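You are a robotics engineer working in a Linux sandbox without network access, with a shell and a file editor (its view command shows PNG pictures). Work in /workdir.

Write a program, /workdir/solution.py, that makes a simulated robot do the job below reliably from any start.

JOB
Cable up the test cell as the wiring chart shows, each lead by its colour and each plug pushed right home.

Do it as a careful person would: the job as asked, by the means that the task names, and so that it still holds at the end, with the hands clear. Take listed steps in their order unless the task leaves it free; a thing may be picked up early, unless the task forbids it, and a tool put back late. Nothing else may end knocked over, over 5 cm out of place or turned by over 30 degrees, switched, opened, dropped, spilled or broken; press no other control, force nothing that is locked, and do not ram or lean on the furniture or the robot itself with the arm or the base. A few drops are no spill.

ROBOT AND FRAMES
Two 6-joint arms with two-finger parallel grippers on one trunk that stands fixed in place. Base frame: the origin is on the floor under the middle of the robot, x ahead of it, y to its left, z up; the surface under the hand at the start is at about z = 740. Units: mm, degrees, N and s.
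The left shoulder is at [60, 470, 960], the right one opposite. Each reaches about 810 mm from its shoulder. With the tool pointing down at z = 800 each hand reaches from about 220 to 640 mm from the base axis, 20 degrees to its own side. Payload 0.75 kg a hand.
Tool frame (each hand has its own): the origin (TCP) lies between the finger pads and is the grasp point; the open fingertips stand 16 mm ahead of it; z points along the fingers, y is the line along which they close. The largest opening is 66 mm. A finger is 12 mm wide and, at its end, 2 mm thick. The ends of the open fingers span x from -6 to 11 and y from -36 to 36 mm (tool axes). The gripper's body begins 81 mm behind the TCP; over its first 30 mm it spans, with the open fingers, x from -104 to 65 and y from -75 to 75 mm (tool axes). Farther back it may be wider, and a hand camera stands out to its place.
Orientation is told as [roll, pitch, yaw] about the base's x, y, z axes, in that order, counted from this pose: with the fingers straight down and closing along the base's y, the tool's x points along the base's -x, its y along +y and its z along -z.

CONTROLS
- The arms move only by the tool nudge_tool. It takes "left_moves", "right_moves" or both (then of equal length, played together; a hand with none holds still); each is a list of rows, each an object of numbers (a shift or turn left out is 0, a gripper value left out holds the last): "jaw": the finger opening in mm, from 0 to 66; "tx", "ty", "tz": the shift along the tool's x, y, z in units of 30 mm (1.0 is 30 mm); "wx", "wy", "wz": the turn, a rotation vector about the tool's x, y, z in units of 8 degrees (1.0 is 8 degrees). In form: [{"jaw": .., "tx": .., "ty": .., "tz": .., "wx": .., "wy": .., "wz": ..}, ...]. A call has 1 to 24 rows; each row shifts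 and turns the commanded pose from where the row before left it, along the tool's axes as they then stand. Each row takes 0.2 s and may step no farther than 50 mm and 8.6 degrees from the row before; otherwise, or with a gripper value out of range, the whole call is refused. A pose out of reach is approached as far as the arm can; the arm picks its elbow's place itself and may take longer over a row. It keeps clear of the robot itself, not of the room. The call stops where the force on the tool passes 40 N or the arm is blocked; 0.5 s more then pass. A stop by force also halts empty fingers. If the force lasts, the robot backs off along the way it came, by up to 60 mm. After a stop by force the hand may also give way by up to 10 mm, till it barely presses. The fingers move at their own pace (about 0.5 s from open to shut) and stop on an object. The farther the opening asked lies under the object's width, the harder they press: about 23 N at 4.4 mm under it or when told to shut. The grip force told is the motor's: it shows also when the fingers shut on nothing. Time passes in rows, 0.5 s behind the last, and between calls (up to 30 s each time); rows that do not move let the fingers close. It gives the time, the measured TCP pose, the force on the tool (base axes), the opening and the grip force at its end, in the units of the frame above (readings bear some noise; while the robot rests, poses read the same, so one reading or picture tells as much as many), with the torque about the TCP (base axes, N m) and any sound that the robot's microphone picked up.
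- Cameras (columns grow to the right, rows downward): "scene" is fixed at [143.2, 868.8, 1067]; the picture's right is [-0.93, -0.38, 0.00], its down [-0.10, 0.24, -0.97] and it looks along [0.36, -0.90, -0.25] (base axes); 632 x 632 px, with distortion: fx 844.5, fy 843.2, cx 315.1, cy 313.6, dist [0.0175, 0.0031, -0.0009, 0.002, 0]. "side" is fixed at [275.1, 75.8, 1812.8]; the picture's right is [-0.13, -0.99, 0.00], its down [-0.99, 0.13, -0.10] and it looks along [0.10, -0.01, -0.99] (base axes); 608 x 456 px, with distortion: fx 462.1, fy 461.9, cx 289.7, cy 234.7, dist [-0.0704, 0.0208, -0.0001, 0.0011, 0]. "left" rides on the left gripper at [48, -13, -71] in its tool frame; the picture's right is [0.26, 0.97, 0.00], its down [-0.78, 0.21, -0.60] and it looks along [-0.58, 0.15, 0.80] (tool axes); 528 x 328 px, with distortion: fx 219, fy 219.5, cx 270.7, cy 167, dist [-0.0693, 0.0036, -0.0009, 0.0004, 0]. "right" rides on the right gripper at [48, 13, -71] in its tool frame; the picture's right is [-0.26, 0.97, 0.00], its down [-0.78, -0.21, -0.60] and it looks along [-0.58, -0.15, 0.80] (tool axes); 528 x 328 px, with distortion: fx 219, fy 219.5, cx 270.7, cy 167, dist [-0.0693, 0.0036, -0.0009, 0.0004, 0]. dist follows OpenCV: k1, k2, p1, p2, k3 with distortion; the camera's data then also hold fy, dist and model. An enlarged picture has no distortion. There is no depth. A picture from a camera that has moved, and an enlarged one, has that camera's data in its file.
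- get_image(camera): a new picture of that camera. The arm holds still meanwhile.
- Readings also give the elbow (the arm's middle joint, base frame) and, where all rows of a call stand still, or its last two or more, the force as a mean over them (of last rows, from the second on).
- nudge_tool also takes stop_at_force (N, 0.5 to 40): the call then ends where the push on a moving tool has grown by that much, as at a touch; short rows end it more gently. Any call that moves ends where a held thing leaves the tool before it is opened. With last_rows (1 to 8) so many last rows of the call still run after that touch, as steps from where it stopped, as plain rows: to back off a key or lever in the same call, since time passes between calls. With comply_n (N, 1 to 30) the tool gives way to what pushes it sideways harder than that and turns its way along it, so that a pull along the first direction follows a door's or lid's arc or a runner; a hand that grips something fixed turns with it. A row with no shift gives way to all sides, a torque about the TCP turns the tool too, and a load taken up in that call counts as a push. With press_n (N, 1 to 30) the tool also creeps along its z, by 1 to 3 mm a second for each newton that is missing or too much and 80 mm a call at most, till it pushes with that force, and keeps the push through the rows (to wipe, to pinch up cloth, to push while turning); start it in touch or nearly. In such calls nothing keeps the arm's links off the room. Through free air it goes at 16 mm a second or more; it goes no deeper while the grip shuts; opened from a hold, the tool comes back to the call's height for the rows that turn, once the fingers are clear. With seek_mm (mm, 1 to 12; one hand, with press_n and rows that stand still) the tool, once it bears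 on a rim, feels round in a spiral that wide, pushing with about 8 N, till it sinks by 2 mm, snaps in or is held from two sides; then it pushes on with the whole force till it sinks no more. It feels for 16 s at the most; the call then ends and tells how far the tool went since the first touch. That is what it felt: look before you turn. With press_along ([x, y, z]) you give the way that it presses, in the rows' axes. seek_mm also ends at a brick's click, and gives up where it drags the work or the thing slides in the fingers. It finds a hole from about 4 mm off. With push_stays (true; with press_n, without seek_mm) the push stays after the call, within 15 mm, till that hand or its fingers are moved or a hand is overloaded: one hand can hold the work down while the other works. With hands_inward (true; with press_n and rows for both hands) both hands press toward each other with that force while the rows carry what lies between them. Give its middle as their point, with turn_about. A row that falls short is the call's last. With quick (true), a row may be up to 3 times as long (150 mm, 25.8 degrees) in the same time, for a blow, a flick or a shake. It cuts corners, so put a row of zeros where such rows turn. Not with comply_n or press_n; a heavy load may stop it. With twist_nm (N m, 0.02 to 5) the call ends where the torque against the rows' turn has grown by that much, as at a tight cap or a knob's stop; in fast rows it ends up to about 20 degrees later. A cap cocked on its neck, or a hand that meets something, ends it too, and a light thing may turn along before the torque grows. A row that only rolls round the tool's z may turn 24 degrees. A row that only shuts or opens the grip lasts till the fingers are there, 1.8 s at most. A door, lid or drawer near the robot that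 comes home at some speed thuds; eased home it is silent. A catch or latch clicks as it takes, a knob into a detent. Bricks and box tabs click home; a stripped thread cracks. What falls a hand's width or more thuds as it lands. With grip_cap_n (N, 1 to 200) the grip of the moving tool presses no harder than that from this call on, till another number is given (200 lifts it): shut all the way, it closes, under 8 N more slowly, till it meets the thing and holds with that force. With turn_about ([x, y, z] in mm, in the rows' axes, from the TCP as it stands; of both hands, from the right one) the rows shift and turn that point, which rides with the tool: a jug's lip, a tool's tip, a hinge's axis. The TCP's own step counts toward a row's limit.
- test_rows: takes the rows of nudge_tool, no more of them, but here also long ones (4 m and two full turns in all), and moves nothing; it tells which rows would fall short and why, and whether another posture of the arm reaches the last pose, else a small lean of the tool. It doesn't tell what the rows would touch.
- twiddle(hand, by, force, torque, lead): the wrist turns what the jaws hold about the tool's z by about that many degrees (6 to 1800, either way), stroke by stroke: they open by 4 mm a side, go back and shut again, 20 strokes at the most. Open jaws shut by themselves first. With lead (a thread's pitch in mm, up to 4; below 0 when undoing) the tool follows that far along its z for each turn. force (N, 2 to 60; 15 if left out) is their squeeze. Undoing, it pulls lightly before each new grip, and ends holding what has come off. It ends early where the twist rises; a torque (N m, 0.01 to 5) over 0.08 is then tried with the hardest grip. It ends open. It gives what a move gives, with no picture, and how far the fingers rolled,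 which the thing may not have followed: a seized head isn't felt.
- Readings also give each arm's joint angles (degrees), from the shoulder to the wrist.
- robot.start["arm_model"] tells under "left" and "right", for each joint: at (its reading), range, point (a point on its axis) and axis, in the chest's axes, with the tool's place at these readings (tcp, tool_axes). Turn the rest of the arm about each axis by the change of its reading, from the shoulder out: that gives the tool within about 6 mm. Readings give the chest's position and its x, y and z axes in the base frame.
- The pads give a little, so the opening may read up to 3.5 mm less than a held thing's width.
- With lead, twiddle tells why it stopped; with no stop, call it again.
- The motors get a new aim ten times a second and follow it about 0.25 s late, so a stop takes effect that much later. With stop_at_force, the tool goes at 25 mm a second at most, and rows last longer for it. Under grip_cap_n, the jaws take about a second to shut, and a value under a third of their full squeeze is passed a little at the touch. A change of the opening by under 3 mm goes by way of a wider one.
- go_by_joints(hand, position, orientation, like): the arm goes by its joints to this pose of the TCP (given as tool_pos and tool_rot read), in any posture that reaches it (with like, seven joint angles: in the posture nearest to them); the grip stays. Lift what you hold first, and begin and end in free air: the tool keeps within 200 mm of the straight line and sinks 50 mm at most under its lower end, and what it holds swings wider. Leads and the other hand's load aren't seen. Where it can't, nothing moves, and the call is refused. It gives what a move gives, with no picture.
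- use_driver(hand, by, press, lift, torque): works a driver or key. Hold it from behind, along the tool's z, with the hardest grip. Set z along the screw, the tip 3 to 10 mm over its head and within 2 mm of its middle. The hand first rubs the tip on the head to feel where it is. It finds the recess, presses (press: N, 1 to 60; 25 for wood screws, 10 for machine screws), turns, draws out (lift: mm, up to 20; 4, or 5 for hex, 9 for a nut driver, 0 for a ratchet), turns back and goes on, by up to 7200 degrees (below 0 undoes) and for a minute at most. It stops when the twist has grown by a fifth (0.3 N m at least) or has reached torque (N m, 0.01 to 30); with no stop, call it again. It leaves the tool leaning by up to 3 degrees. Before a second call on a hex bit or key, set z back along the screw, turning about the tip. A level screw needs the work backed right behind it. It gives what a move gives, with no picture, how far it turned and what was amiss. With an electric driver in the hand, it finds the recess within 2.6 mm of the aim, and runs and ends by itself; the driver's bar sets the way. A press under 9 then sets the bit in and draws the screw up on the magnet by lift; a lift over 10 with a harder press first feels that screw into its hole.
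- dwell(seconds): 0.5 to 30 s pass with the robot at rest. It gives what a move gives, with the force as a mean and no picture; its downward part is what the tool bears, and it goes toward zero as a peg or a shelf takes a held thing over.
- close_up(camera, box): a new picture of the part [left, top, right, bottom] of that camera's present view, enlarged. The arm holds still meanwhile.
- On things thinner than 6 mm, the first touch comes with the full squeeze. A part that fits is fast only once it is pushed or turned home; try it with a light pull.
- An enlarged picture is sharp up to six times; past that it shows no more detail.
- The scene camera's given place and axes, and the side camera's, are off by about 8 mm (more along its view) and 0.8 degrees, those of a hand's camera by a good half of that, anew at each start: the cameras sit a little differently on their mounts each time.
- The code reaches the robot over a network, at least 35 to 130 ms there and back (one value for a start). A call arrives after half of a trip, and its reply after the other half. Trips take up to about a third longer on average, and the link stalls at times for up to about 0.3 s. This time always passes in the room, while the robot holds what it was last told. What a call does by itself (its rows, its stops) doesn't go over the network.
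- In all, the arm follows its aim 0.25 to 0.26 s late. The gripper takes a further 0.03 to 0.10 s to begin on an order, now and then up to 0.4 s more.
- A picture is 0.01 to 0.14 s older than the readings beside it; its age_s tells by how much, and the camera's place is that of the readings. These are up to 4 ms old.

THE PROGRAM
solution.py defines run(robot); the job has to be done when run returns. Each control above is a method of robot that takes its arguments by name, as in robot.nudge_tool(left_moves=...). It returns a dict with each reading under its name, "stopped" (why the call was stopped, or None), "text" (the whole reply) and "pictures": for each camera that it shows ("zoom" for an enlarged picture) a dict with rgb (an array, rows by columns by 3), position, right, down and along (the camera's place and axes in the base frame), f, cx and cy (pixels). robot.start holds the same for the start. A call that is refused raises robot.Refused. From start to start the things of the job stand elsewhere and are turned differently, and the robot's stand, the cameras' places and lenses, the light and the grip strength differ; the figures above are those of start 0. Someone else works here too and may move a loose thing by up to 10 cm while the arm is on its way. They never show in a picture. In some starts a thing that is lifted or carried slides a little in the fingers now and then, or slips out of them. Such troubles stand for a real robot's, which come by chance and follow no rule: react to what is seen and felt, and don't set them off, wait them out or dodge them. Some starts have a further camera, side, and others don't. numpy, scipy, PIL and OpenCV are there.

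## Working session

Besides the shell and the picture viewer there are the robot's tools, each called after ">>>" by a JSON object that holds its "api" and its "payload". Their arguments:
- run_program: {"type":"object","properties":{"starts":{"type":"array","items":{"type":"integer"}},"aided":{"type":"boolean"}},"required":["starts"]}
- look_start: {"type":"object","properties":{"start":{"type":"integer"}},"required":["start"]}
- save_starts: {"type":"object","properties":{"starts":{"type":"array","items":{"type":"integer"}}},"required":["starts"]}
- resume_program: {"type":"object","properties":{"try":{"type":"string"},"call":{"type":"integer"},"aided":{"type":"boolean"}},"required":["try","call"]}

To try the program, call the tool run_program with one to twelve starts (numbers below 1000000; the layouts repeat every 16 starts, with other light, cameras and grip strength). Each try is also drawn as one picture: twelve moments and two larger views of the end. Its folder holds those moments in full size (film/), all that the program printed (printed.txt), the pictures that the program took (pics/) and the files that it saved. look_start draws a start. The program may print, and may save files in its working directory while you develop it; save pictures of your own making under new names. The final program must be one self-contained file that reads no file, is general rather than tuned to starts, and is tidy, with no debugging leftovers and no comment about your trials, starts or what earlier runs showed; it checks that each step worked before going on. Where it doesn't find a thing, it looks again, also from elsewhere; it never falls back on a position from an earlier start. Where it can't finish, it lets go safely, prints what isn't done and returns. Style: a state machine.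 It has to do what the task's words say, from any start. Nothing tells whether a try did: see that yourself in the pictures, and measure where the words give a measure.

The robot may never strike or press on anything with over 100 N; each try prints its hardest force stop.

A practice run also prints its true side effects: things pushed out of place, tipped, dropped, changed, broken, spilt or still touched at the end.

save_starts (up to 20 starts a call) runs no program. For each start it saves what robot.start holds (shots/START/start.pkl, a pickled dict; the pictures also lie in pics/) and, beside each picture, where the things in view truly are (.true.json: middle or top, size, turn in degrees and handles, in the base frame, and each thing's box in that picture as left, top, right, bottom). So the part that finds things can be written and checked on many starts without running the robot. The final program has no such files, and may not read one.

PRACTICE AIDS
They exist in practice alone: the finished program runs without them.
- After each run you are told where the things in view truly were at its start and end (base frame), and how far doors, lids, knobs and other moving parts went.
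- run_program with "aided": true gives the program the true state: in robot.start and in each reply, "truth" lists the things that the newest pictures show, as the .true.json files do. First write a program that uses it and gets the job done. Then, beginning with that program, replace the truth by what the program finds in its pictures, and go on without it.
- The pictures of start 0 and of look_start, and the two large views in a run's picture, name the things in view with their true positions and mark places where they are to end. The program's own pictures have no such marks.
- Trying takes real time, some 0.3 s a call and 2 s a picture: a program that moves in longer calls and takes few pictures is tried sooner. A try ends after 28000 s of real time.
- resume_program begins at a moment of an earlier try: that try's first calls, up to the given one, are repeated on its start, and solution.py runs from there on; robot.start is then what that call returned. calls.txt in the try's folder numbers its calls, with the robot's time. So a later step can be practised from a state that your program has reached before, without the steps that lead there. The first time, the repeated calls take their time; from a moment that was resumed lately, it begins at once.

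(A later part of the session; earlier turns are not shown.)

>>> {"api": "run_program", "payload": {"starts": [0]}}

```text
start 0: the program ran to its end; ended at 1138 s after 1008 calls; force stops 41, the hardest at 60 N; side effects: none; picture: runs/015_start0/film.png
truly, at the start (base frame, mm): red lead middle [357.0, 366.0, 743.0]; red plug middle [487.0, 315.0, 747.0], turned -130.0 degrees; red plug middle [429.0, 246.0, 747.0], turned -130.0 degrees; green lead middle [361.0, 183.0, 743.0]; green plug middle [500.0, 170.0, 747.0], turned -114.0 degrees; green plug middle [464.0, 88.0, 747.0], turned -114.0 degrees; white lead middle [326.0, -5.0, 743.0]; white plug middle [466.0, 1.0, 746.0], turned -106.0 degrees; white plug middle [441.0, -85.0, 746.0], turned -106.0 degrees; yellow lead middle [278.0, -182.0, 743.0]; yellow plug middle [410.0, -228.0, 746.0], turned -128.0 degrees; yellow plug middle [355.0, -299.0, 746.0], turned -128.0 degrees
truly, at the end (base frame, mm): red lead middle [426.0, 198.0, 755.0]; red plug middle [566.0, 326.0, 779.0], turned -98.0 degrees; red plug middle [522.0, 24.0, 780.0], turned -98.0 degrees; green lead middle [407.0, 152.0, 755.0]; green plug middle [547.0, 198.0, 779.0], turned -98.0 degrees; green plug middle [530.0, 79.0, 779.0], turned -99.0 degrees; white lead middle [402.0, -345.0, 752.0]; white plug middle [309.0, -274.0, 746.0], turned 31.0 degrees; white plug middle [488.0, -204.0, 780.0], turned -95.0 degrees; yellow lead middle [290.0, -373.0, 743.0]; yellow plug middle [389.0, -464.0, 746.0], turned -139.0 degrees; yellow plug middle [371.0, -468.0, 746.0], turned -131.0 degrees
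, 5 at its end (1 is at the shoulder); short by 34.0 mm and 1.0 degrees)'] 
   [997] {} F [-1.1  0.4  2.5] gap 65.4 ['right hand out of reach, approached as far as the arm can: row 1 (row 1: joint 2, 5 at its end (1 is at the shoulder); short by 35.0 mm and 1.0 degrees)'] 
   [998] {} F [ 0.1 -0.3  2.1] gap 65.4 ['right hand out of reach, approached as far as the arm can: row 1 (row 1: joint 2, 5 at its end (1 is at the shoulder); short by 23.0 mm and 2.0 degrees)'] 
   [999] {} F [1.3 1.1 3.7] gap 65.4 ['right hand out of reach, approached as far as the arm can: row 1 (row 1: joint 2, 5 at its end (1 is at the shoulder); short by 33.0 mm and 3.0 degrees)'] 
   [1000] {} F [ 1.6  3.2 -0.2] gap 65.4 ['right hand out of reach, approached as far as the arm can: row 1 (row 1: joint 2, 5 at its end (1 is at the shoulder); short by 30.0 mm and 2.0 degrees)'] 
   [1001] sightings []
yellow lead: no loose plug is to be seen
[1001] choose yellow  t=1131.5
[1001] inspect yellow  t=1131.5
[1001] finish yellow  t=1131.5
   [1003] {} F [ 1.4  2.4 -0.5] gap 65.4 ['right hand out of reach, approached as far as the arm can: row 1 (row 1: joint 2, 5 at its end (1 is at the shoulder); short by 33.0 mm and 4.0 degrees)'] 
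   [1004] {} F [ 0.4  2.4 -1. ] gap 65.4 ['right hand out of reach, approached as far as the arm can: row 1 (row 1: joint 2 at its end (1 is at the shoulder); short by 23.0 mm and 3.0 degrees)'] 
   [1005] {} F [ 1.6  3.8 -0.4] gap 65.4 ['right hand out of reach, approached as far as the arm can: row 1 (row 1: joint 2 at its end (1 is at the shoulder); short by 33.0 mm and 4.0 degrees)'] 
   [1006] {} F [ 1.4  3.1 -2.3] gap 65.4 ['right hand out of reach, approached as far as the arm can: row 1 (row 1: joint 2 at its end (1 is at the shoulder); short by 32.0 mm and 4.0 degrees)'] 
   [1007] {} F [ 0.9  2.4 -1.1] gap 65.4 ['right hand out of reach, approached as far as the arm can: row 1 (row 1: joint 2 at its end (1 is at the shoulder); short by 32.0 mm and 5.0 degrees)'] 
   [1008] {} F [1.7 2.5 0.3] gap 65.4 ['right hand out of reach, approached as far as the arm can: row 1 (row 1: joint 2 at its end (1 is at the shoulder); short by 34.0 mm and 4.0 degrees)'] 
Not done: the white lead is not home in socket USB of the controller.
Not done: the yellow lead is not home in socket LAN of the controller.
Not done: the yellow lead is not home in socket 2 of the network switch.
SUMMARY home 5 picks {'green': 2, 'red': 8, 'white': 9, 'yellow': 9} real 2284 cpu 46
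```

```bash
cd /workdir; ls; ls runs; ls runs/015_start0 | head; wc -l p_*.py dbg.py; wc runs/015_start0/printed.txt
```

```text
an1.py
an2.py
an3.py
ba.py
base.py
dbg.py
dev.py
exp1.py
exp2.py
exp_lib.py
faces1.py
faces2.py
faces3.py
faces4.py
faces5.py
faces6.py
faceviews.pkl
find1.py
fing1.py
fing2.py
fing3.py
fmodels.pkl
fposes.pkl
mk.sh
mont.py
p_cell.py
p_face.py
p_geom.py
p_hand.py
p_job.py
p_plug.py
p_plug_old.py
pics
plugs1.py
probe.py
probe_a.py
probe_lib.py
runs
shots
showp.py
solution.py
start0
t1.py
tips1.py
v
z1.py
002_start0
003_start0
004_start0
005_start0
006_start0
007_start7
008_start0
009_start0
010_start0
010_start3
010_start5
011_start0
012_start0
013_start0
014_start0
015_start0
calls.txt
film
film.png
log.pkl
pics
printed.txt
solution.py
   39 p_cell.py
  168 p_face.py
  122 p_geom.py
  180 p_hand.py
  355 p_job.py
  236 p_plug.py
  148 p_plug_old.py
   61 dbg.py
 1309 total
  1238  26191 138099 runs/015_start0/printed.txt
```

```bash
cd /workdir; cat p_geom.py p_face.py
```

```text
from collections import Counter, namedtuple

import cv2
import numpy as np
from scipy.optimize import least_squares
from scipy.spatial import ConvexHull
from scipy.spatial.transform import Rotation

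# ---------------------------------------------------------------------------------------------
# Poses (4 x 4 matrices, mm) and pictures
# ---------------------------------------------------------------------------------------------


def pose(shift=(0, 0, 0), turn=(0, 0, 0)):
    """A pose from a shift and a rotation vector in degrees."""
    T = np.eye(4)
    T[:3, :3] = cv2.Rodrigues(np.radians(np.array(turn, float)))[0]
    T[:3, 3] = shift
    return T


def inverse(T):
    return np.linalg.inv(T)


def turn_of(T):
    """The rotation vector of a pose, in degrees."""
    return Rotation.from_matrix(T[:3, :3]).as_rotvec(degrees=True)


def twist_of(T):
    return np.r_[T[:3, 3], turn_of(T)]


def heading_of(T):
    return np.degrees(np.arctan2(T[1, 0], T[0, 0]))


def levelled(T):
    return pose(T[:3, 3], (0, 0, heading_of(T)))


def raised(T, height):
    return pose((0, 0, height)) @ T


def carry(T, points):
    return np.asarray(points, float) @ T[:3, :3].T + T[:3, 3]


def box_corners(xs, ys, zs):
    return np.array([(x, y, z) for x in xs for y in ys for z in zs], float)


class Picture:
    """A picture with its camera's lens and pose."""

    def __init__(self, data):
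        self.rgb = np.ascontiguousarray(data["rgb"])
        self.grey = cv2.cvtColor(self.rgb, cv2.COLOR_RGB2GRAY).astype(np.float32)
        self.size = np.array(self.grey.shape[::-1])
        self.f = data["f"]
        self.K = np.array([[self.f, 0, data["cx"]], [0, data.get("fy", self.f), data["cy"]], [0, 0, 1]])
        self.dist = np.array(data.get("dist", np.zeros(5)), float)
        u, _, v = np.linalg.svd(np.array([data["right"], data["down"], data["along"]], float).T)
        self.pose = pose(data["position"])
        self.pose[:3, :3] = u @ v

    @property
    def eye(self):
        return self.pose[:3, 3]

    def project(self, points):
        local = carry(inverse(self.pose), np.reshape(points, (-1, 3)))
        flat = local[:, :2] / np.maximum(local[:, 2:], 1.0)
        r2 = np.minimum((flat ** 2).sum(1, keepdims=True), 3.0)
        flat = flat * (1 + self.dist[0] * r2 + self.dist[1] * r2 ** 2)
        return flat * np.diag(self.K)[:2] + self.K[:2, 2]

    def shows(self, points, hiders=()):
        """Which points lie in the picture and behind none of the hiders."""
        pixels = self.project(points)
        shown = ((pixels > 3) & (pixels < self.size - 4)).all(1)
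        for hider in hiders:
            shown &= ~hider.meets(self.eye, points, margin=0.6)
        return shown

    def rays(self, pixels):
        flat = cv2.undistortPoints(np.reshape(pixels, (-1, 1, 2)).astype(float), self.K, self.dist)[:, 0]
        return np.c_[flat, np.ones(len(flat))] @ self.pose[:3, :3].T

    def sample(self, image, pixels):
        pixels = pixels.astype(np.float32)
        return cv2.remap(image, pixels[..., 0], pixels[..., 1], cv2.INTER_LINEAR, borderMode=cv2.BORDER_REPLICATE)


def fit_pose(errors, start, prior, spread, rounds=6):
    """The pose that makes errors(pose) small (in units of their noise; outliers lose weight).

    It is held to the prior by spread: six standard deviations, in mm and degrees along the prior's axes.
    Gives the pose and the covariance of these six numbers.
    """
    x = twist_of(inverse(prior) @ start)
    hold = np.diag(1 / np.square(np.array(spread, float)))

    def at(x):
        return prior @ pose(x[:3], x[3:])

    for _ in range(rounds):
        e = errors(at(x))
        J = np.stack([(errors(at(x + 0.01 * d)) - e) / 0.01 for d in np.eye(6)], 1)
        scale = max(2.0, 2.5 * np.median(np.abs(e)))
        weighted = J.T / (1 + (e / scale) ** 2)
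        covariance = np.linalg.inv(weighted @ J + hold)
        x = x - covariance @ (weighted @ e + hold @ x)
    return at(x), covariance


def peak_offset(left, middle, right):
    """Where a parabola through three samples peaks, counted from the middle one."""
    return 0.5 * (left - right) / np.minimum(left - 2 * middle + right, -1e-9)


# ---------------------------------------------------------------------------------------------
# Device fronts: drawn from their lettering and found by matching that drawing
# ---------------------------------------------------------------------------------------------

# Advance, left edge and right edge of each capital, in hundredths of the letter height.
PLAIN = {"A": (97, 0, 97), "B": (97, 12, 89), "C": (105, 7, 99), "E": (97, 12, 91), "G": (113, 7, 102),
         "H": (105, 12, 93), "I": (40, 13, 27), "K": (97, 12, 95), "L": (81, 12, 76), "M": (121, 12, 109),
         "N": (105, 12, 93), "O": (113, 7, 106), "P": (97, 12, 89), "R": (105, 12, 98), "S": (97, 7, 90),
         "T": (89, 3, 85), "W": (137, 1, 137), " ": (40, 0, 0)}
BOLD = {"A": (105, 4, 101), "B": (105, 10, 98), "E": (97, 10, 91), "L": (89, 10, 84), "N": (105, 10, 95),
        "O": (113, 6, 107), "P": (97, 10, 92), "S": (97, 4, 91), "T": (89, 2, 87), "U": (105, 9, 96),
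        "1": (81, 9, 55), "2": (81, 5, 75)}
KERNING = {"TA": -11, "AT": -11, "TO": -3, "P ": -3, "L ": -5}
SOCKET_SIZE = {"round": (9.95, 9.95), "usb": (13.9, 6.28), "lan": (13.3, 8.63), "spare": (13.6, 9.71)}
SOCKET_RIM = 0.8
DRAWN = 12  # pixels per mm of a drawing


def letter_mask(letter, width, height, stroke):
    """A capital of that size in pixels, 0 to 1."""
    thin = np.zeros((400, 400), np.uint8)
    cv2.putText(thin, letter, (40, 300), cv2.FONT_HERSHEY_SIMPLEX, 10, 255, 1)
    rows, cols = np.nonzero(thin)
    line = np.ones((round(height), round(width)), np.uint8)
    edge = (stroke - 1) / 2
    cols = edge + (cols - cols.min()) / max(np.ptp(cols), 1) * (line.shape[1] - stroke)
    rows = edge + (rows - rows.min()) / np.ptp(rows) * (line.shape[0] - stroke)
    line[rows.round().astype(int), cols.round().astype(int)] = 0
    return np.clip(stroke / 2 + 0.5 - cv2.distanceTransform(line, cv2.DIST_L2, 5), 0, 1)


class Front:
    """The front of a device. Its frame: x into the device, y left, z up, origin in the middle at socket height.

    shades: grey of the housing and of the print. words: (text, font, middle y, base line z, height).
    sockets: name -> (y, kind).
    """

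    def __init__(self, width, shades, words, sockets):
        self.width, self.sockets = width, sockets
        self.half = np.array([width / 2, 36.0])
        self.drawing = np.full(np.round(2 * DRAWN * self.half[::-1]).astype(int), shades[0], np.float32)
        self.marks = []  # (y, z, half width, half height) of the pieces that are matched one by one
        for word in words:
            self._write(*word, shades[1])
        for y, kind in sockets.values():
            self._draw_socket(y, kind)
        self.marks = np.array(self.marks)

    def _paint(self, mask, y, z, shade):
        middle = (self.half - (y, z)) * DRAWN - np.array(mask.shape[::-1]) / 2
        cover = cv2.warpAffine(mask.astype(np.float32), np.c_[np.eye(2), middle], self.drawing.shape[::-1])
        self.drawing += cover * (shade - self.drawing)

    def _write(self, text, font, y, z, height, shade):
        steps = [font[c][0] + KERNING.get(text[i:i + 2], 0) for i, c in enumerate(text)]
        starts = np.cumsum([0] + steps[:-1]) - sum(steps) / 2
        stroke = (0.2 if font is BOLD else 0.125) * height
        for letter, start in zip(text, starts):
            left, right = (start + np.array(font[letter][1:])) * height / 100
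            if right > left:
                place = (y - (left + right) / 2, z + height / 2)
                self._paint(letter_mask(letter, *(DRAWN * np.array([right - left, height, stroke]))), *place, shade)
                self.marks.append((*place, max(right - left, 0.6 * height) / 2 + 0.8, height / 2 + 1.0))

    def _draw_socket(self, y, kind):
        width, height = SOCKET_SIZE[kind]
        u, v = np.abs(np.mgrid[-150:151, -150:151][::-1]) / DRAWN
        outside = np.hypot(u, v) - width / 2 if kind == "round" else np.maximum(u - width / 2, v - height / 2)
        self._paint(np.clip(0.5 - (outside - SOCKET_RIM / 2) * DRAWN, 0, 1), y, 0, 140)
        self._paint(np.clip(0.5 - (outside + SOCKET_RIM / 2) * DRAWN, 0, 1), y, 0, 25)
        for side in (-1, 1):
            for level in (-1, 1):
                self.marks.append((y + side * width / 3, level * height / 3, width / 6 + 1.5, height / 6 + 1.5))

    def outline(self):
        return box_corners([0], [-self.half[0], self.half[0]], [-self.half[1], self.half[1]])

    def _scaled(self, scale, blur):
        """The drawing at that many pixels per mm, with its middle pixel on the origin."""
        soft = cv2.GaussianBlur(self.drawing, (0, 0), blur * DRAWN)
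        reach = np.floor(self.half * scale).astype(int)
        back = np.c_[np.eye(2) * DRAWN / scale, (self.half - reach / scale) * DRAWN - 0.5]
        return cv2.warpAffine(soft, back, 2 * reach + 1, flags=cv2.WARP_INVERSE_MAP | cv2.INTER_LINEAR,
                              borderMode=cv2.BORDER_REPLICATE), reach

    @staticmethod
    def _head_on(picture, grey, T, scale, reach):
        """An enlarged picture, redrawn as a head-on view of the plane of a front at T."""
        local = inverse(picture.pose) @ T
        grid = np.array([[-1 / scale, 0, reach[0] / scale], [0, -1 / scale, reach[1] / scale], [0, 0, 1]])
        return cv2.warpPerspective(grey, picture.K @ local[:3, 1:] @ grid, 2 * np.asarray(reach) + 1,
                                   flags=cv2.WARP_INVERSE_MAP | cv2.INTER_LINEAR, borderMode=cv2.BORDER_REPLICATE)

    def search(self, picture, guess, slack, headings=(0,)):
        """The best match of the whole front within slack (mm along x, y, z) of the guess, and its score."""
        def detail(image):
            image = np.log(image + 15)
            return cv2.GaussianBlur(image, (0, 0), 0.8) - cv2.GaussianBlur(image, (0, 0), 4)

        drawing, reach = self._scaled(1, 0.5)
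        drawing = detail(drawing)[4:-4, 4:-4]
        margin = np.array(slack[1:], int)
        distance = np.linalg.norm(guess[:3, 3] - picture.eye)
        grey = cv2.GaussianBlur(picture.grey, (0, 0), max(0.3, 0.4 * picture.f / distance))
        steps = int(np.ceil(slack[0] / (0.035 * distance)))
        best = (-1, guess)
        for depth in np.linspace(-slack[0], slack[0], 2 * steps + 1):
            for heading in headings:
                for roll in (-6, -3, 0, 3, 6):
                    T = guess @ pose((depth, 0, 0), (0, 0, heading)) @ pose(turn=(roll, 0, 0))
                    view = detail(self._head_on(picture, grey, T, 1, reach - 4 + margin))
                    _, score, _, at = cv2.minMaxLoc(cv2.matchTemplate(view, drawing, cv2.TM_CCOEFF_NORMED))
                    if score > best[0]:
                        best = (score, T @ pose((0, *(margin - at))))
        return best[1], best[0]

    def match(self, picture, T, slack, hiders):
        """The marks that show within slack mm of where T puts them: their numbers and their pixels."""
        sharpness = picture.f / np.linalg.norm(T[:3, 3] - picture.eye)
        scale = min(1.3 * sharpness, 6.0, 25 / slack)
        blur = max(0.7 / scale, 0.06 * slack)
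        drawing, reach = self._scaled(scale, np.hypot(blur, 0.6 / sharpness))
        room = int(np.ceil(slack * scale)) + 1
        grey = cv2.GaussianBlur(picture.grey, (0, 0), blur * sharpness)
        view = self._head_on(picture, grey, T, scale, reach + room)
        shown = np.ones(len(self.marks), bool)
        for corner in ((-1, -1), (-1, 1), (1, -1), (1, 1)):
            points = carry(T, np.c_[np.zeros(len(shown)), self.marks[:, :2] + 0.7 * self.marks[:, 2:] * corner])
            shown &= picture.shows(points, hiders)
        numbers, places = [], []
        for n in np.nonzero(shown)[0]:
            mark = self.marks[n]
            low = np.maximum(np.round(reach - (mark[:2] + mark[2:]) * scale), 0).astype(int)
            high = np.minimum(np.round(reach - (mark[:2] - mark[2:]) * scale), 2 * reach).astype(int) + 1
            piece = drawing[low[1]:high[1], low[0]:high[0]]
            around = view[low[1]:high[1] + 2 * room, low[0]:high[0] + 2 * room]
            scores = cv2.matchTemplate(around, piece, cv2.TM_CCOEFF_NORMED)
            _, score, _, (col, row) = cv2.minMaxLoc(scores)
            if score < 0.72 or not (0 < col < 2 * room and 0 < row < 2 * room):
                continue
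            if around[row:row + piece.shape[0], col:col + piece.shape[1]].std() < 0.15 * piece.std():
                continue
            shift = (col + peak_offset(*scores[row, col - 1:col + 2]), row + peak_offset(*scores[row - 1:row + 2, col]))
            numbers.append(n)
            places.append((0, *(mark[:2] - (np.array(shift) - room) / scale)))
        return np.array(numbers, int), picture.project(carry(T, np.reshape(places, (-1, 3))))

    def refine(self, picture, guess, spread, slacks=(4, 2, 1, 0.7), hiders=(), about=0.0):
        """The pose that fits the marks in the picture, and the marks that agree with it.

        The guess is held with that spread about the point of the front at y = about.
        """
        T = guess
        pivot = pose((0, about, 0))
        noise = np.hypot(0.08 * picture.f / np.linalg.norm((guess @ pivot)[:3, 3] - picture.eye), 0.15)
        for slack in slacks:
            numbers, pixels = self.match(picture, T, slack, hiders)
            if len(numbers) < 3:
                return guess, numbers[:0]
            points = np.c_[np.zeros(len(numbers)), self.marks[numbers, :2] - (about, 0)]

            def errors(P):
                return (picture.project(carry(P, points)) - pixels).ravel() / noise

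            T = fit_pose(errors, T @ pivot, guess @ pivot, spread)[0] @ inverse(pivot)
        return T, numbers[np.hypot(*errors(T @ pivot).reshape(-1, 2).T) < 3.5]
```

```bash
cd /workdir; cat p_plug.py p_cell.py
```

```text
# ---------------------------------------------------------------------------------------------
# Plugs and fingers: a few convex parts whose outline is fitted to a picture
# ---------------------------------------------------------------------------------------------


def tint(picture, colour):
    """How strongly each pixel shows that colour."""
    if colour == "black":
        return -40 * np.log(picture.rgb.max(2).astype(np.float32) + 10)
    mix = {"red": (1, -1, 0), "green": (-1, 1, 0), "yellow": (0.3, 0.7, -1), "white": (0.3, 0.4, 0.3)}[colour]
    return picture.rgb.astype(np.float32) @ np.array(mix, np.float32)


def colour_share(rgb, shown, colour):
    """How much each pixel of a view of the table is of a lead's colour, 0 to 1."""
    grey = rgb.mean(2)
    lit = shown & (grey > 0.6 * np.percentile(grey[shown], 75))
    r, g, b = np.moveaxis(rgb / np.median(rgb[lit], 0), 2, 0)
    if colour == "white":
        table = cv2.medianBlur(np.where(lit, np.clip(100 * g, 0, 255), 100).astype(np.uint8), 51) / 100
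        share = (np.minimum(np.minimum(r, g), b) / table - 1.06) / 0.14
    else:
        excess, full = {"red": (r - 1.3 * g, 0.25), "green": (g - np.maximum(r, b), 0.17),
                        "yellow": (np.minimum(r, g) - b, 0.2)}[colour]
        share = (excess / (r + g + b + 0.15) / full - 0.15) / 0.85
    return (np.clip(share, 0, 1) * shown).astype(np.float32)


class Solid:
    """A convex part, given by its corners."""

    def __init__(self, corners):
        self.corners = np.array(corners, float)
        self.planes = np.unique(ConvexHull(self.corners).equations.round(5), axis=0)

    def meets(self, eye, points, reach=1.0, margin=0.0):
        """Which rays from the eye meet the part before they are reach times as long as the way to the points."""
        room = margin - (self.planes[:, :3] @ eye + self.planes[:, 3])
        rate = (points - eye) @ self.planes[:, :3].T
        cross = room / np.where(np.abs(rate) < 1e-9, 1e-9, rate)
        enter = np.where(rate < 0, cross, 0).max(1)
        leave = np.where(rate >= 0, cross, reach).min(1)
        return enter < np.minimum(leave, reach)

    def outline(self, eye, spacing):
        """Points along the part's silhouette as seen from the eye, and the silhouette's direction there."""
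        sight = self.corners.mean(0) - eye
        across = np.linalg.svd(sight[None])[2][1:]
        rays = self.corners - eye
        flat = rays @ across.T / (rays @ sight)[:, None] * (sight @ sight)
        order = cv2.convexHull(flat.astype(np.float32), returnPoints=False)[:, 0]
        order = np.r_[order, order[0]]
        run = np.r_[0, np.cumsum(np.linalg.norm(np.diff(flat[order], axis=0), axis=1))]
        marks = np.arange(spacing / 2, run[-1], spacing)
        side = np.searchsorted(run, marks) - 1
        ways = np.diff(self.corners[order], axis=0)[side]
        points = self.corners[order][side] + ways * ((marks - run[side]) / np.diff(run)[side])[:, None]
        return points, ways / np.linalg.norm(ways, axis=1, keepdims=True)


def prism(section, back, front, bevel=0.0):
    """A prism along x over the corners (y, z) of a section, its edges rounded off."""
    section = np.array(section, float)
    if not bevel:
        return Solid([(x, *p) for x in (back, front) for p in section])
    core = section * (1 - bevel / np.abs(section).max(0))
    ball = [(np.sin(a), np.cos(a) * np.cos(b), np.cos(a) * np.sin(b))
            for a in np.radians([-90, -45, 0, 45, 90]) for b in np.radians(np.arange(0, 360, 30))]
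    points = np.array([(x, *p) for x in (back + bevel, front - bevel) for p in core])
    points = np.unique((points[:, None] + bevel * np.array(ball)).reshape(-1, 3).round(6), axis=0)
    return Solid(points[ConvexHull(points).vertices])


def oblong(width, height):
    return [(y * width / 2, z * height / 2) for y in (-1, 1) for z in (-1, 1)]


def polygon(radius, sides):
    angles = 2 * np.pi * np.arange(sides) / sides
    return radius * np.c_[np.sin(angles), np.cos(angles)]


class Shape:
    """A thing of one colour. Its kinds tell their outline: points, directions, inner points, which are coloured."""

    colour = None

    def outline(self, eye):
        raise NotImplementedError

    def edges(self, picture, T, slack, hiders=()):
        """The picture's edges within slack mm of the outline at T: model points, pixels, normals and noise."""
        eye = carry(inverse(T), picture.eye)
        outline = self.outline(eye)
        shown = picture.shows(carry(T, outline[0]), hiders)
        points, ways, inner, coloured = (column[shown] for column in outline)
        pixels = picture.project(carry(T, points))
        if not shown.any():
            return points, pixels, pixels, np.zeros(0), 0
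        sharpness = picture.f / np.linalg.norm(eye)
        along = picture.project(carry(T, points + 0.1 * ways)) - pixels
        along /= np.maximum(np.linalg.norm(along, axis=1, keepdims=True), 1e-9)
        normals = along[:, ::-1] * (1, -1)
        normals *= np.sign(((pixels - picture.project(carry(T, inner))) * normals).sum(1))[:, None]
        step = max(0.5, slack * sharpness / 24)
        count = int(np.ceil(max(slack * sharpness, 2.0) / step))
        offsets = np.arange(-count - 2, count + 3) * step
        grid = pixels[:, None] + offsets[:, None] * normals[:, None]
        blur = max(0.7, step)
        slopes = []
        for image in (tint(picture, self.colour), picture.grey):
            image = cv2.GaussianBlur(image, (0, 0), blur)
            profile = sum(picture.sample(image, grid + k * along[:, None]) for k in (-blur, 0, blur)) / 3
            slopes.append((profile[:, :-2] - profile[:, 2:]) / (2 * step) * blur)
        slope = np.where(coloured[:, None], slopes[0], np.abs(slopes[1]))
        middle = slope[:, 1:-1]
        peaks = np.where((middle >= slope[:, :-2]) & (middle > slope[:, 2:]), middle, 0)
        best = (peaks * (1 - 0.5 * (offsets[2:-2] / offsets[-2]) ** 2)).argmax(1)
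        rows = np.arange(len(best))
        strength = peaks[rows, best]
        shift = offsets[2 + best] + step * peak_offset(*(slope[rows, best + k] for k in range(3)))
        good = strength > 1.5
        noise = np.hypot(0.07 * sharpness, 0.3 + 3 / np.maximum(strength, 1)) * np.where(coloured, 1, 2)
        return points[good], (pixels + shift[:, None] * normals)[good], normals[good], noise[good], len(points)

    def refine(self, picture, guess, spread, slacks=(4, 3, 2, 1, 0.6), hiders=(), prior=None):
        """The pose whose outline fits the picture, and the share of the outline that lies on an edge."""
        T = guess
        for slack in slacks:
            points, pixels, normals, noise, count = self.edges(picture, T, slack, hiders)
            if len(points) < 12:
                return guess, 0.0

            def errors(P):
                return ((picture.project(carry(P, points)) - pixels) * normals).sum(1) / noise

            T = fit_pose(errors, T, guess if prior is None else prior, spread, 4)[0]
        return T, (np.abs(errors(T)) < 2.5).sum() / count


class Fingers(Shape):
    """The two fingers at an opening, in the tool's frame."""

    colour = "black"

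    def __init__(self, gap):
        self.parts = [Solid([(x, side * (gap / 2 + y), 16 - back) for back in (0, 60)
                             for x in (8.5 + 0.198 * back, -1.43 - 0.364 * back)
                             for y in (0.103 * back, 1.72 + 0.448 * back)]) for side in (-1, 1)]

    def outline(self, eye):
        points, ways = (np.concatenate(column) for column in zip(*(part.outline(eye, 1.0) for part in self.parts)))
        inner = np.array([part.corners.mean(0) for part in self.parts])[(points[:, 1] > 0).astype(int)]
        ends = points[:, 2] > -12
        return points[ends], ways[ends], inner[ends], ends[ends]

    def at(self, T):
        return [Solid(carry(T, part.corners)) for part in self.parts]


class Plug(Shape):
    """A plug. Its frame: x toward the nose, z up as it lies, origin on the shoulder behind the nose."""

    LENGTH = 28  # of the body, from the shoulder back
    GRIP = -18  # where the fingers take it

    def __init__(self, colour, width, height, nose, collar=0):
        self.colour, self.width, self.height = colour, width, height
        self.nose_length, self.collar = nose[0], collar
        self.round = len(nose) == 2
        section = polygon(1, 6) * (width / np.sqrt(3), height / 2) if self.round else oblong(width, height)
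        end = -self.LENGTH - 10
        self.coloured = [prism(section, -self.LENGTH, -collar, 0.65 if self.round else 1.85),
                         Solid([(x, *p) for x, r in ((-self.LENGTH, 4.45), (end, 2.95)) for p in polygon(r, 20)])]
        self.bare = [prism(polygon(nose[1] / 2, 20) if self.round else oblong(*nose[1:]), 0, nose[0])]
        if collar:
            self.bare.append(prism(section, -collar, 0))
        self.cord = prism(polygon(3.55, 8), end - 25, end + 0.5)

    def outline(self, eye):
        found = []
        for part in self.coloured + self.bare:
            points, ways = part.outline(eye, 0.7)
            shown = np.ones(len(points), bool)
            for other in self.coloured + self.bare + [self.cord]:
                if other is part:
                    continue
                if part in self.coloured and other in self.bare:
                    shown &= ~other.meets(eye, points, 0.999, -0.3)
                else:
                    shown &= ~other.meets(eye, points, 3.0, 0.3 if part in self.coloured or other in self.bare else 0.6)
            found.append((points[shown], ways[shown], np.tile(part.corners.mean(0), (shown.sum(), 1)),
                          np.full(shown.sum(), part in self.coloured)))
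        return [np.concatenate(column) for column in zip(*found)]

    def corners(self):
        return box_corners([-self.LENGTH - 10, self.nose_length], [-self.width / 2, self.width / 2],
                           [-self.height / 2, self.height / 2])

    def at(self, T):
        return [Solid(carry(T, part.corners)) for part in self.coloured + self.bare + [self.cord]]

    def _pattern(self, heading):
        """A filter that answers to the plug as seen from above, at one pixel per mm about its grip."""
        cells = box_corners(range(-38, 39), range(-38, 39), [0])
        x, y = carry(pose((self.GRIP, 0, 0), (0, 0, -heading)), cells)[:, :2].T
        y, half, front = np.abs(y), self.width / 2, -self.collar
        body = (x < front - 1) & (x > 1 - self.LENGTH) & (y < half - 1)
        cord = (x < -self.LENGTH) & (x > -self.LENGTH - 18) & (y < 2.5)
        flanks = (x < front) & (x > -self.LENGTH) & (y > half + 3) & (y < half + 6)
        flanks |= (x < -self.LENGTH - 5) & (x > -self.LENGTH - 14) & (y > 6) & (y < 10)
        ahead = (x > front + 4) & (x < front + 20) & (y < half)
        pattern = body / body.sum() + 0.3 * cord / cord.sum() - 0.6 * flanks / flanks.sum() - 0.4 * ahead / ahead.sum()
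        return pattern.reshape(77, 77).astype(np.float32)

    def sightings(self, picture, frame, xs, ys):
        """Likely poses of such plugs on the table, over these ranges of x and y in a level frame: (pose, score)."""
        xs, ys = np.arange(*xs), np.arange(*ys)
        level = TABLE + self.height / 2 - frame[2, 3]
        points = carry(frame, np.stack(np.meshgrid(xs, ys, [level], indexing="ij"), -1).reshape(-1, 3))
        shown = picture.shows(points).reshape(len(xs), len(ys))
        if shown.mean() < 0.02:
            return []
        rgb = picture.sample(picture.rgb, picture.project(points).reshape(len(xs), len(ys), 2))
        share = colour_share(rgb.astype(np.float32) + 4, shown, self.colour)
        headings = np.arange(-180, 180, 10)
        answers = np.array([cv2.filter2D(share, -1, self._pattern(h), borderType=cv2.BORDER_CONSTANT) for h in headings])
        best = answers.max(0)
        found = []
        while best.max() > 0.75 and len(found) < 5:
            i, j = np.unravel_index(best.argmax(), best.shape)
            grip = frame @ pose((xs[i], ys[j], level), (0, 0, headings[answers[:, i, j].argmax()]))
            found.append((grip @ pose((-self.GRIP, 0, 0)), float(best[i, j])))
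            best[np.hypot(xs[:, None] - xs[i], ys - ys[j]) < 20] = 0
        return found

# ---------------------------------------------------------------------------------------------
# The test cell
# ---------------------------------------------------------------------------------------------

TABLE = 740.0
SOCKET_LEVEL = TABLE + 40

FRONTS = {
    "stop station": Front(74, (130, 25), [("STOP", BOLD, 0.13, 17.49, 11.19), ("STOP STATION", PLAIN, -0.11, -29.65, 6.12)],
                          {"STOP": (0, "round")}),
    "enabling switch": Front(76.6, (170, 25), [("ENABLE", BOLD, 0.29, 19.31, 7.75),
                                               ("ENABLING SWITCH", PLAIN, -0.07, -28.95, 5.02)], {"ENABLE": (0, "round")}),
    "controller": Front(235.7, (40, 200), [("ENABLE", BOLD, 85.3, 19.22, 7.79), ("STOP", BOLD, 30.11, 17.43, 11.34),
                                           ("LAN", BOLD, -29.72, 17.18, 11.67), ("USB", BOLD, -84.79, 17.39, 11.32),
                                           ("CELL CONTROLLER", PLAIN, 0.25, -31.33, 9.37)],
                        {"ENABLE": (85, "round"), "STOP": (30, "round"), "LAN": (-30, "lan"), "USB": (-85, "usb")}),
    "cell camera": Front(69.4, (90, 200), [("USB", BOLD, 0.35, 17.54, 11.4), ("CELL CAMERA", PLAIN, 0.32, -29.53, 5.85)],
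                         {"USB": (0, "usb")}),
    "network switch": Front(126.8, (55, 200), [("1", BOLD, 32.45, 17.5, 12.12), ("2", BOLD, -31.4, 17.37, 12.11),
                                               ("NETWORK SWITCH", PLAIN, 0.49, -30.8, 8.25)],
                            {"1": (32, "spare"), "2": (-32, "lan")}),
}

PLUGS = {
    "red": Plug("red", 13, 15.3, (10.8, 8.2), collar=8),
    "green": Plug("green", 13, 15.3, (10.8, 8.2), collar=8),
    "white": Plug("white", 17, 11.95, (11, 11.75, 4.8)),
    "yellow": Plug("yellow", 15, 11.65, (12, 11.3, 6.4)),
}

# The wiring chart, with the hand on whose side each lead runs. Short leads come first: the long ones pass over them.
Lead = namedtuple("Lead", "colour side sockets")
WIRING = [
    Lead("green", "left", (("controller", "ENABLE"), ("enabling switch", "ENABLE"))),
    Lead("red", "left", (("controller", "STOP"), ("stop station", "STOP"))),
    Lead("white", "right", (("controller", "USB"), ("cell camera", "USB"))),
    Lead("yellow", "right", (("controller", "LAN"), ("network switch", "2"))),
]
```

```bash
cd /workdir; cat p_hand.py
```

```text
# ---------------------------------------------------------------------------------------------
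# A hand: moving it in spite of the joints' friction, and looking through its camera
# ---------------------------------------------------------------------------------------------

FINGERS_DOWN = np.diag([-1.0, 1.0, -1.0, 1.0])
STILL = {"tx": 0.0}


def tool_pose(place, tilt, heading):
    """The tool's pose with the fingers tilted forward from straight down by that many degrees."""
    return pose(place, (0, 0, heading)) @ pose(turn=(0, -tilt, 0)) @ FINGERS_DOWN


def gap_between(start, end):
    """The shift and the turn from one pose to another, along the base axes."""
    return np.r_[end[:3, 3] - start[:3, 3], turn_of(end @ inverse(start))]


def moved(T, gap):
    result = pose(turn=gap[3:]) @ T
    result[:3, 3] = T[:3, 3] + gap[:3]
    return result


class Hand:
    """One arm with its gripper and camera.

    read: the tool's pose as the motors tell it. aim: the pose last commanded. tool: where the tool is taken to be.
    """

    def __init__(self, robot, side):
        self.robot, self.side = robot, side
        self.out = 1 if side == "left" else -1
        self.chain = robot.start["arm_model"][side]
        self.take(robot.start)
        self.aim = self.read.copy()
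        self.skew = np.eye(4)  # from the read pose to the true one
        self.camera = Picture(robot.start["pictures"][side])
        self.mount = inverse(self.read) @ self.camera.pose
        self.play = np.array([0.08, 0.6, 0.33, 0.12, 0.15, 0.15])  # half the dead band of each joint, degrees
        self.sag = np.zeros(6)  # the middle of that band
        self.way = np.zeros(6)  # the way each joint last turned
        self.fronts = {}  # where this hand has seen each device's front

    def take(self, reply):
        self.reply = reply
        self.read = pose(reply[f"{self.side}_tool_pos"])
        self.read[:3, :3] = Rotation.from_euler("xyz", reply[f"{self.side}_tool_rot"], degrees=True).as_matrix()
        self.read = self.read @ FINGERS_DOWN
        self.joints = np.array(reply[f"{self.side}_joint angles"], float)
        self.force = np.array(reply[f"{self.side}_contact_force"], float)
        self.gap = reply[f"{self.side}_finger_gap"]

    @property
    def tool(self):
        return self.read @ self.skew

    @property
    def hiders(self):
        return Fingers(self.gap).at(self.tool)

    def jacobian(self):
        T, points, axes = np.eye(4), [], []
        for point, axis, angle in zip(self.chain["point"], self.chain["axis"], self.joints - self.chain["at"]):
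            if np.any(axis):
                points.append(carry(T, point))
                axes.append(T[:3, :3] @ axis)
                T = T @ pose(point, np.multiply(axis, angle)) @ pose(np.negative(point))
        levers = carry(T, self.chain["tcp"]) - np.array(points)
        return np.c_[np.radians(np.cross(axes, levers)), axes].T

    def in_joints(self, start, end):
        """The turns of the joints that lead from one pose to another near it."""
        return np.linalg.lstsq(self.jacobian(), gap_between(start, end), rcond=2e-3)[0]

    def rows(self, aim, pace):
        """Rows that lead straight to a new aim, by pace mm a row at most."""
        gap = gap_between(self.aim, aim)
        count = int(np.ceil(max(np.linalg.norm(gap[:3]) / pace, np.linalg.norm(gap[3:]) / min(7, pace / 3), 1)))
        path = [moved(self.aim, gap * k / count) for k in range(count + 1)]
        steps = [twist_of(inverse(a) @ b) / (30, 30, 30, 8, 8, 8) for a, b in zip(path, path[1:])]
        return [dict(zip(("tx", "ty", "tz", "wx", "wy", "wz"), step.tolist())) for step in steps]

    def send(self, rows, **options):
        self.take(self.robot.nudge_tool(**{f"{self.side}_moves": rows}, **options))
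        return not self.reply["stopped"]

    def steer(self, aim, pace, jaw=None, **options):
        """Command a new aim. False if the move was stopped."""
        rows = self.rows(aim, pace) + [STILL]
        if jaw is not None:
            rows[0] = dict(rows[0], jaw=jaw)
        for first in range(0, len(rows), 24):
            if not self.send(rows[first:first + 24], **options):
                self.aim = self.read.copy()
                return False
        self.aim = aim
        return True

    def step(self, target, pace=30, jaw=None, **options):
        """One move to the target, with each joint led by as much as its friction holds it back."""
        before, goal = self.read, target @ inverse(self.skew)
        need = self.in_joints(before, goal)
        wanted = np.where(np.abs(need) > 0.03, np.sign(need), 0)
        lead = np.where(wanted != 0, self.sag + wanted * self.play, self.in_joints(before, self.aim))
        if not self.steer(moved(goal, self.jacobian() @ lead), pace, jaw, **options):
            return False
        went = self.in_joints(before, self.read)
        way = np.where(np.abs(went) > 0.07, np.sign(went), 0)
        surprise = (self.in_joints(self.read, self.aim) - self.sag - way * self.play) * (way != 0)
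        if np.abs(went).max() < 4:
            widening = 0.3 * way * surprise * (way == -self.way)
            self.play = np.clip(self.play + widening, 0.03, 1.3)
            surprise -= way * widening
        self.sag += 0.8 * surprise + 0.1 * wanted * ((way == 0) & (np.abs(need) > 0.08))
        self.way = np.where(way != 0, way, self.way)
        return True

    def go(self, target, within=10.0, pace=30, jaw=None, steps=4):
        """Move till the tool is within so many mm of the target. False if it was stopped or stays far off."""
        for _ in range(steps):
            if not self.step(target, pace, jaw):
                return False
            miss = gap_between(self.tool, target)
            if np.linalg.norm(miss[:3]) < within and np.linalg.norm(miss[3:]) < within + 0.5:
                return True
            pace, jaw = min(pace, 2 + np.linalg.norm(miss[:3]) / 4), None
        return np.linalg.norm(miss[:3]) < within + 5

    def press(self, way, force, rows, **options):
        """Press along a direction with that force; gives whether something was heard to snap or click home."""
        lag = gap_between(self.read, self.aim)
        self.send([STILL] * rows, press_n=force, press_along=(way @ self.tool[:3, :3]).tolist(), **options)
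        self.aim = self.read.copy() if self.reply["stopped"] else moved(self.read, lag)
        sounds = " ".join(line for line in self.reply["text"].splitlines() if line.startswith("heard"))
        return "snap" in sounds or "click" in sounds

    def set_jaw(self, jaw):
        self.send([{"jaw": jaw}, STILL, STILL])

    def look(self, points=None, margin=8.0):
        """An enlarged picture round the points with a margin in mm, or the whole view, placed by the tool's pose."""
        self.camera.pose = self.tool @ self.mount
        box = np.r_[0, 0, self.camera.size]
        if points is not None:
            pixels = self.camera.project(points)
            room = margin * self.camera.f / np.linalg.norm(np.mean(points, 0) - self.camera.eye)
            low = np.clip(pixels.min(0) - room, 0, self.camera.size - 40)
            box = np.r_[low, np.clip(pixels.max(0) + room, low + 40, self.camera.size)]
        picture = Picture(self.robot.close_up(camera=self.side, box=[int(edge) for edge in box])["pictures"]["zoom"])
        picture.pose = self.camera.pose
        return picture

    def find_fingertips(self):
        """Learn how the camera truly sits on the gripper from where it sees the fingertips."""
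        picture = self.look(carry(self.tool, box_corners([-8, 10], [-self.gap / 2, self.gap / 2], [0, 16])), 14)
        seen, share = Fingers(self.gap).refine(picture, self.tool, (6, 6, 6, 0.2, 0.2, 0.2), (12, 10, 7, 5, 3, 2, 1, 0.6))
        if share > 0.8:
            self.mount = inverse(seen) @ picture.pose
        return share > 0.8

    def calibrate(self, sightings):
        """Fit the skew to sightings of upright fronts, (name, read pose, pose from the tool); gives their poses."""
        names = sorted({name for name, _, _ in sightings})

        def places(x):
            return {name: pose((*p[:2], SOCKET_LEVEL), (0, 0, p[2])) for name, p in zip(names, x[6:].reshape(-1, 3))}

        def errors(x):
            skew, known = pose(x[:3], x[3:6]), places(x)
            misses = [twist_of(inverse(known[name]) @ read @ skew @ seen) / (2, 2, 2, 0.7, 1.5, 1.2)
                      for name, read, seen in sightings]
            return np.concatenate([x[:6] / (6, 6, 6, 4, 4, 4), *misses])

        latest = {name: read @ self.skew @ seen for name, read, seen in sightings}
        start = np.concatenate([twist_of(self.skew), *((*latest[n][:2, 3], heading_of(latest[n])) for n in names)])
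        x = least_squares(errors, start, loss="soft_l1").x
        self.skew = pose(x[:3], x[3:6])
        return places(x)
```

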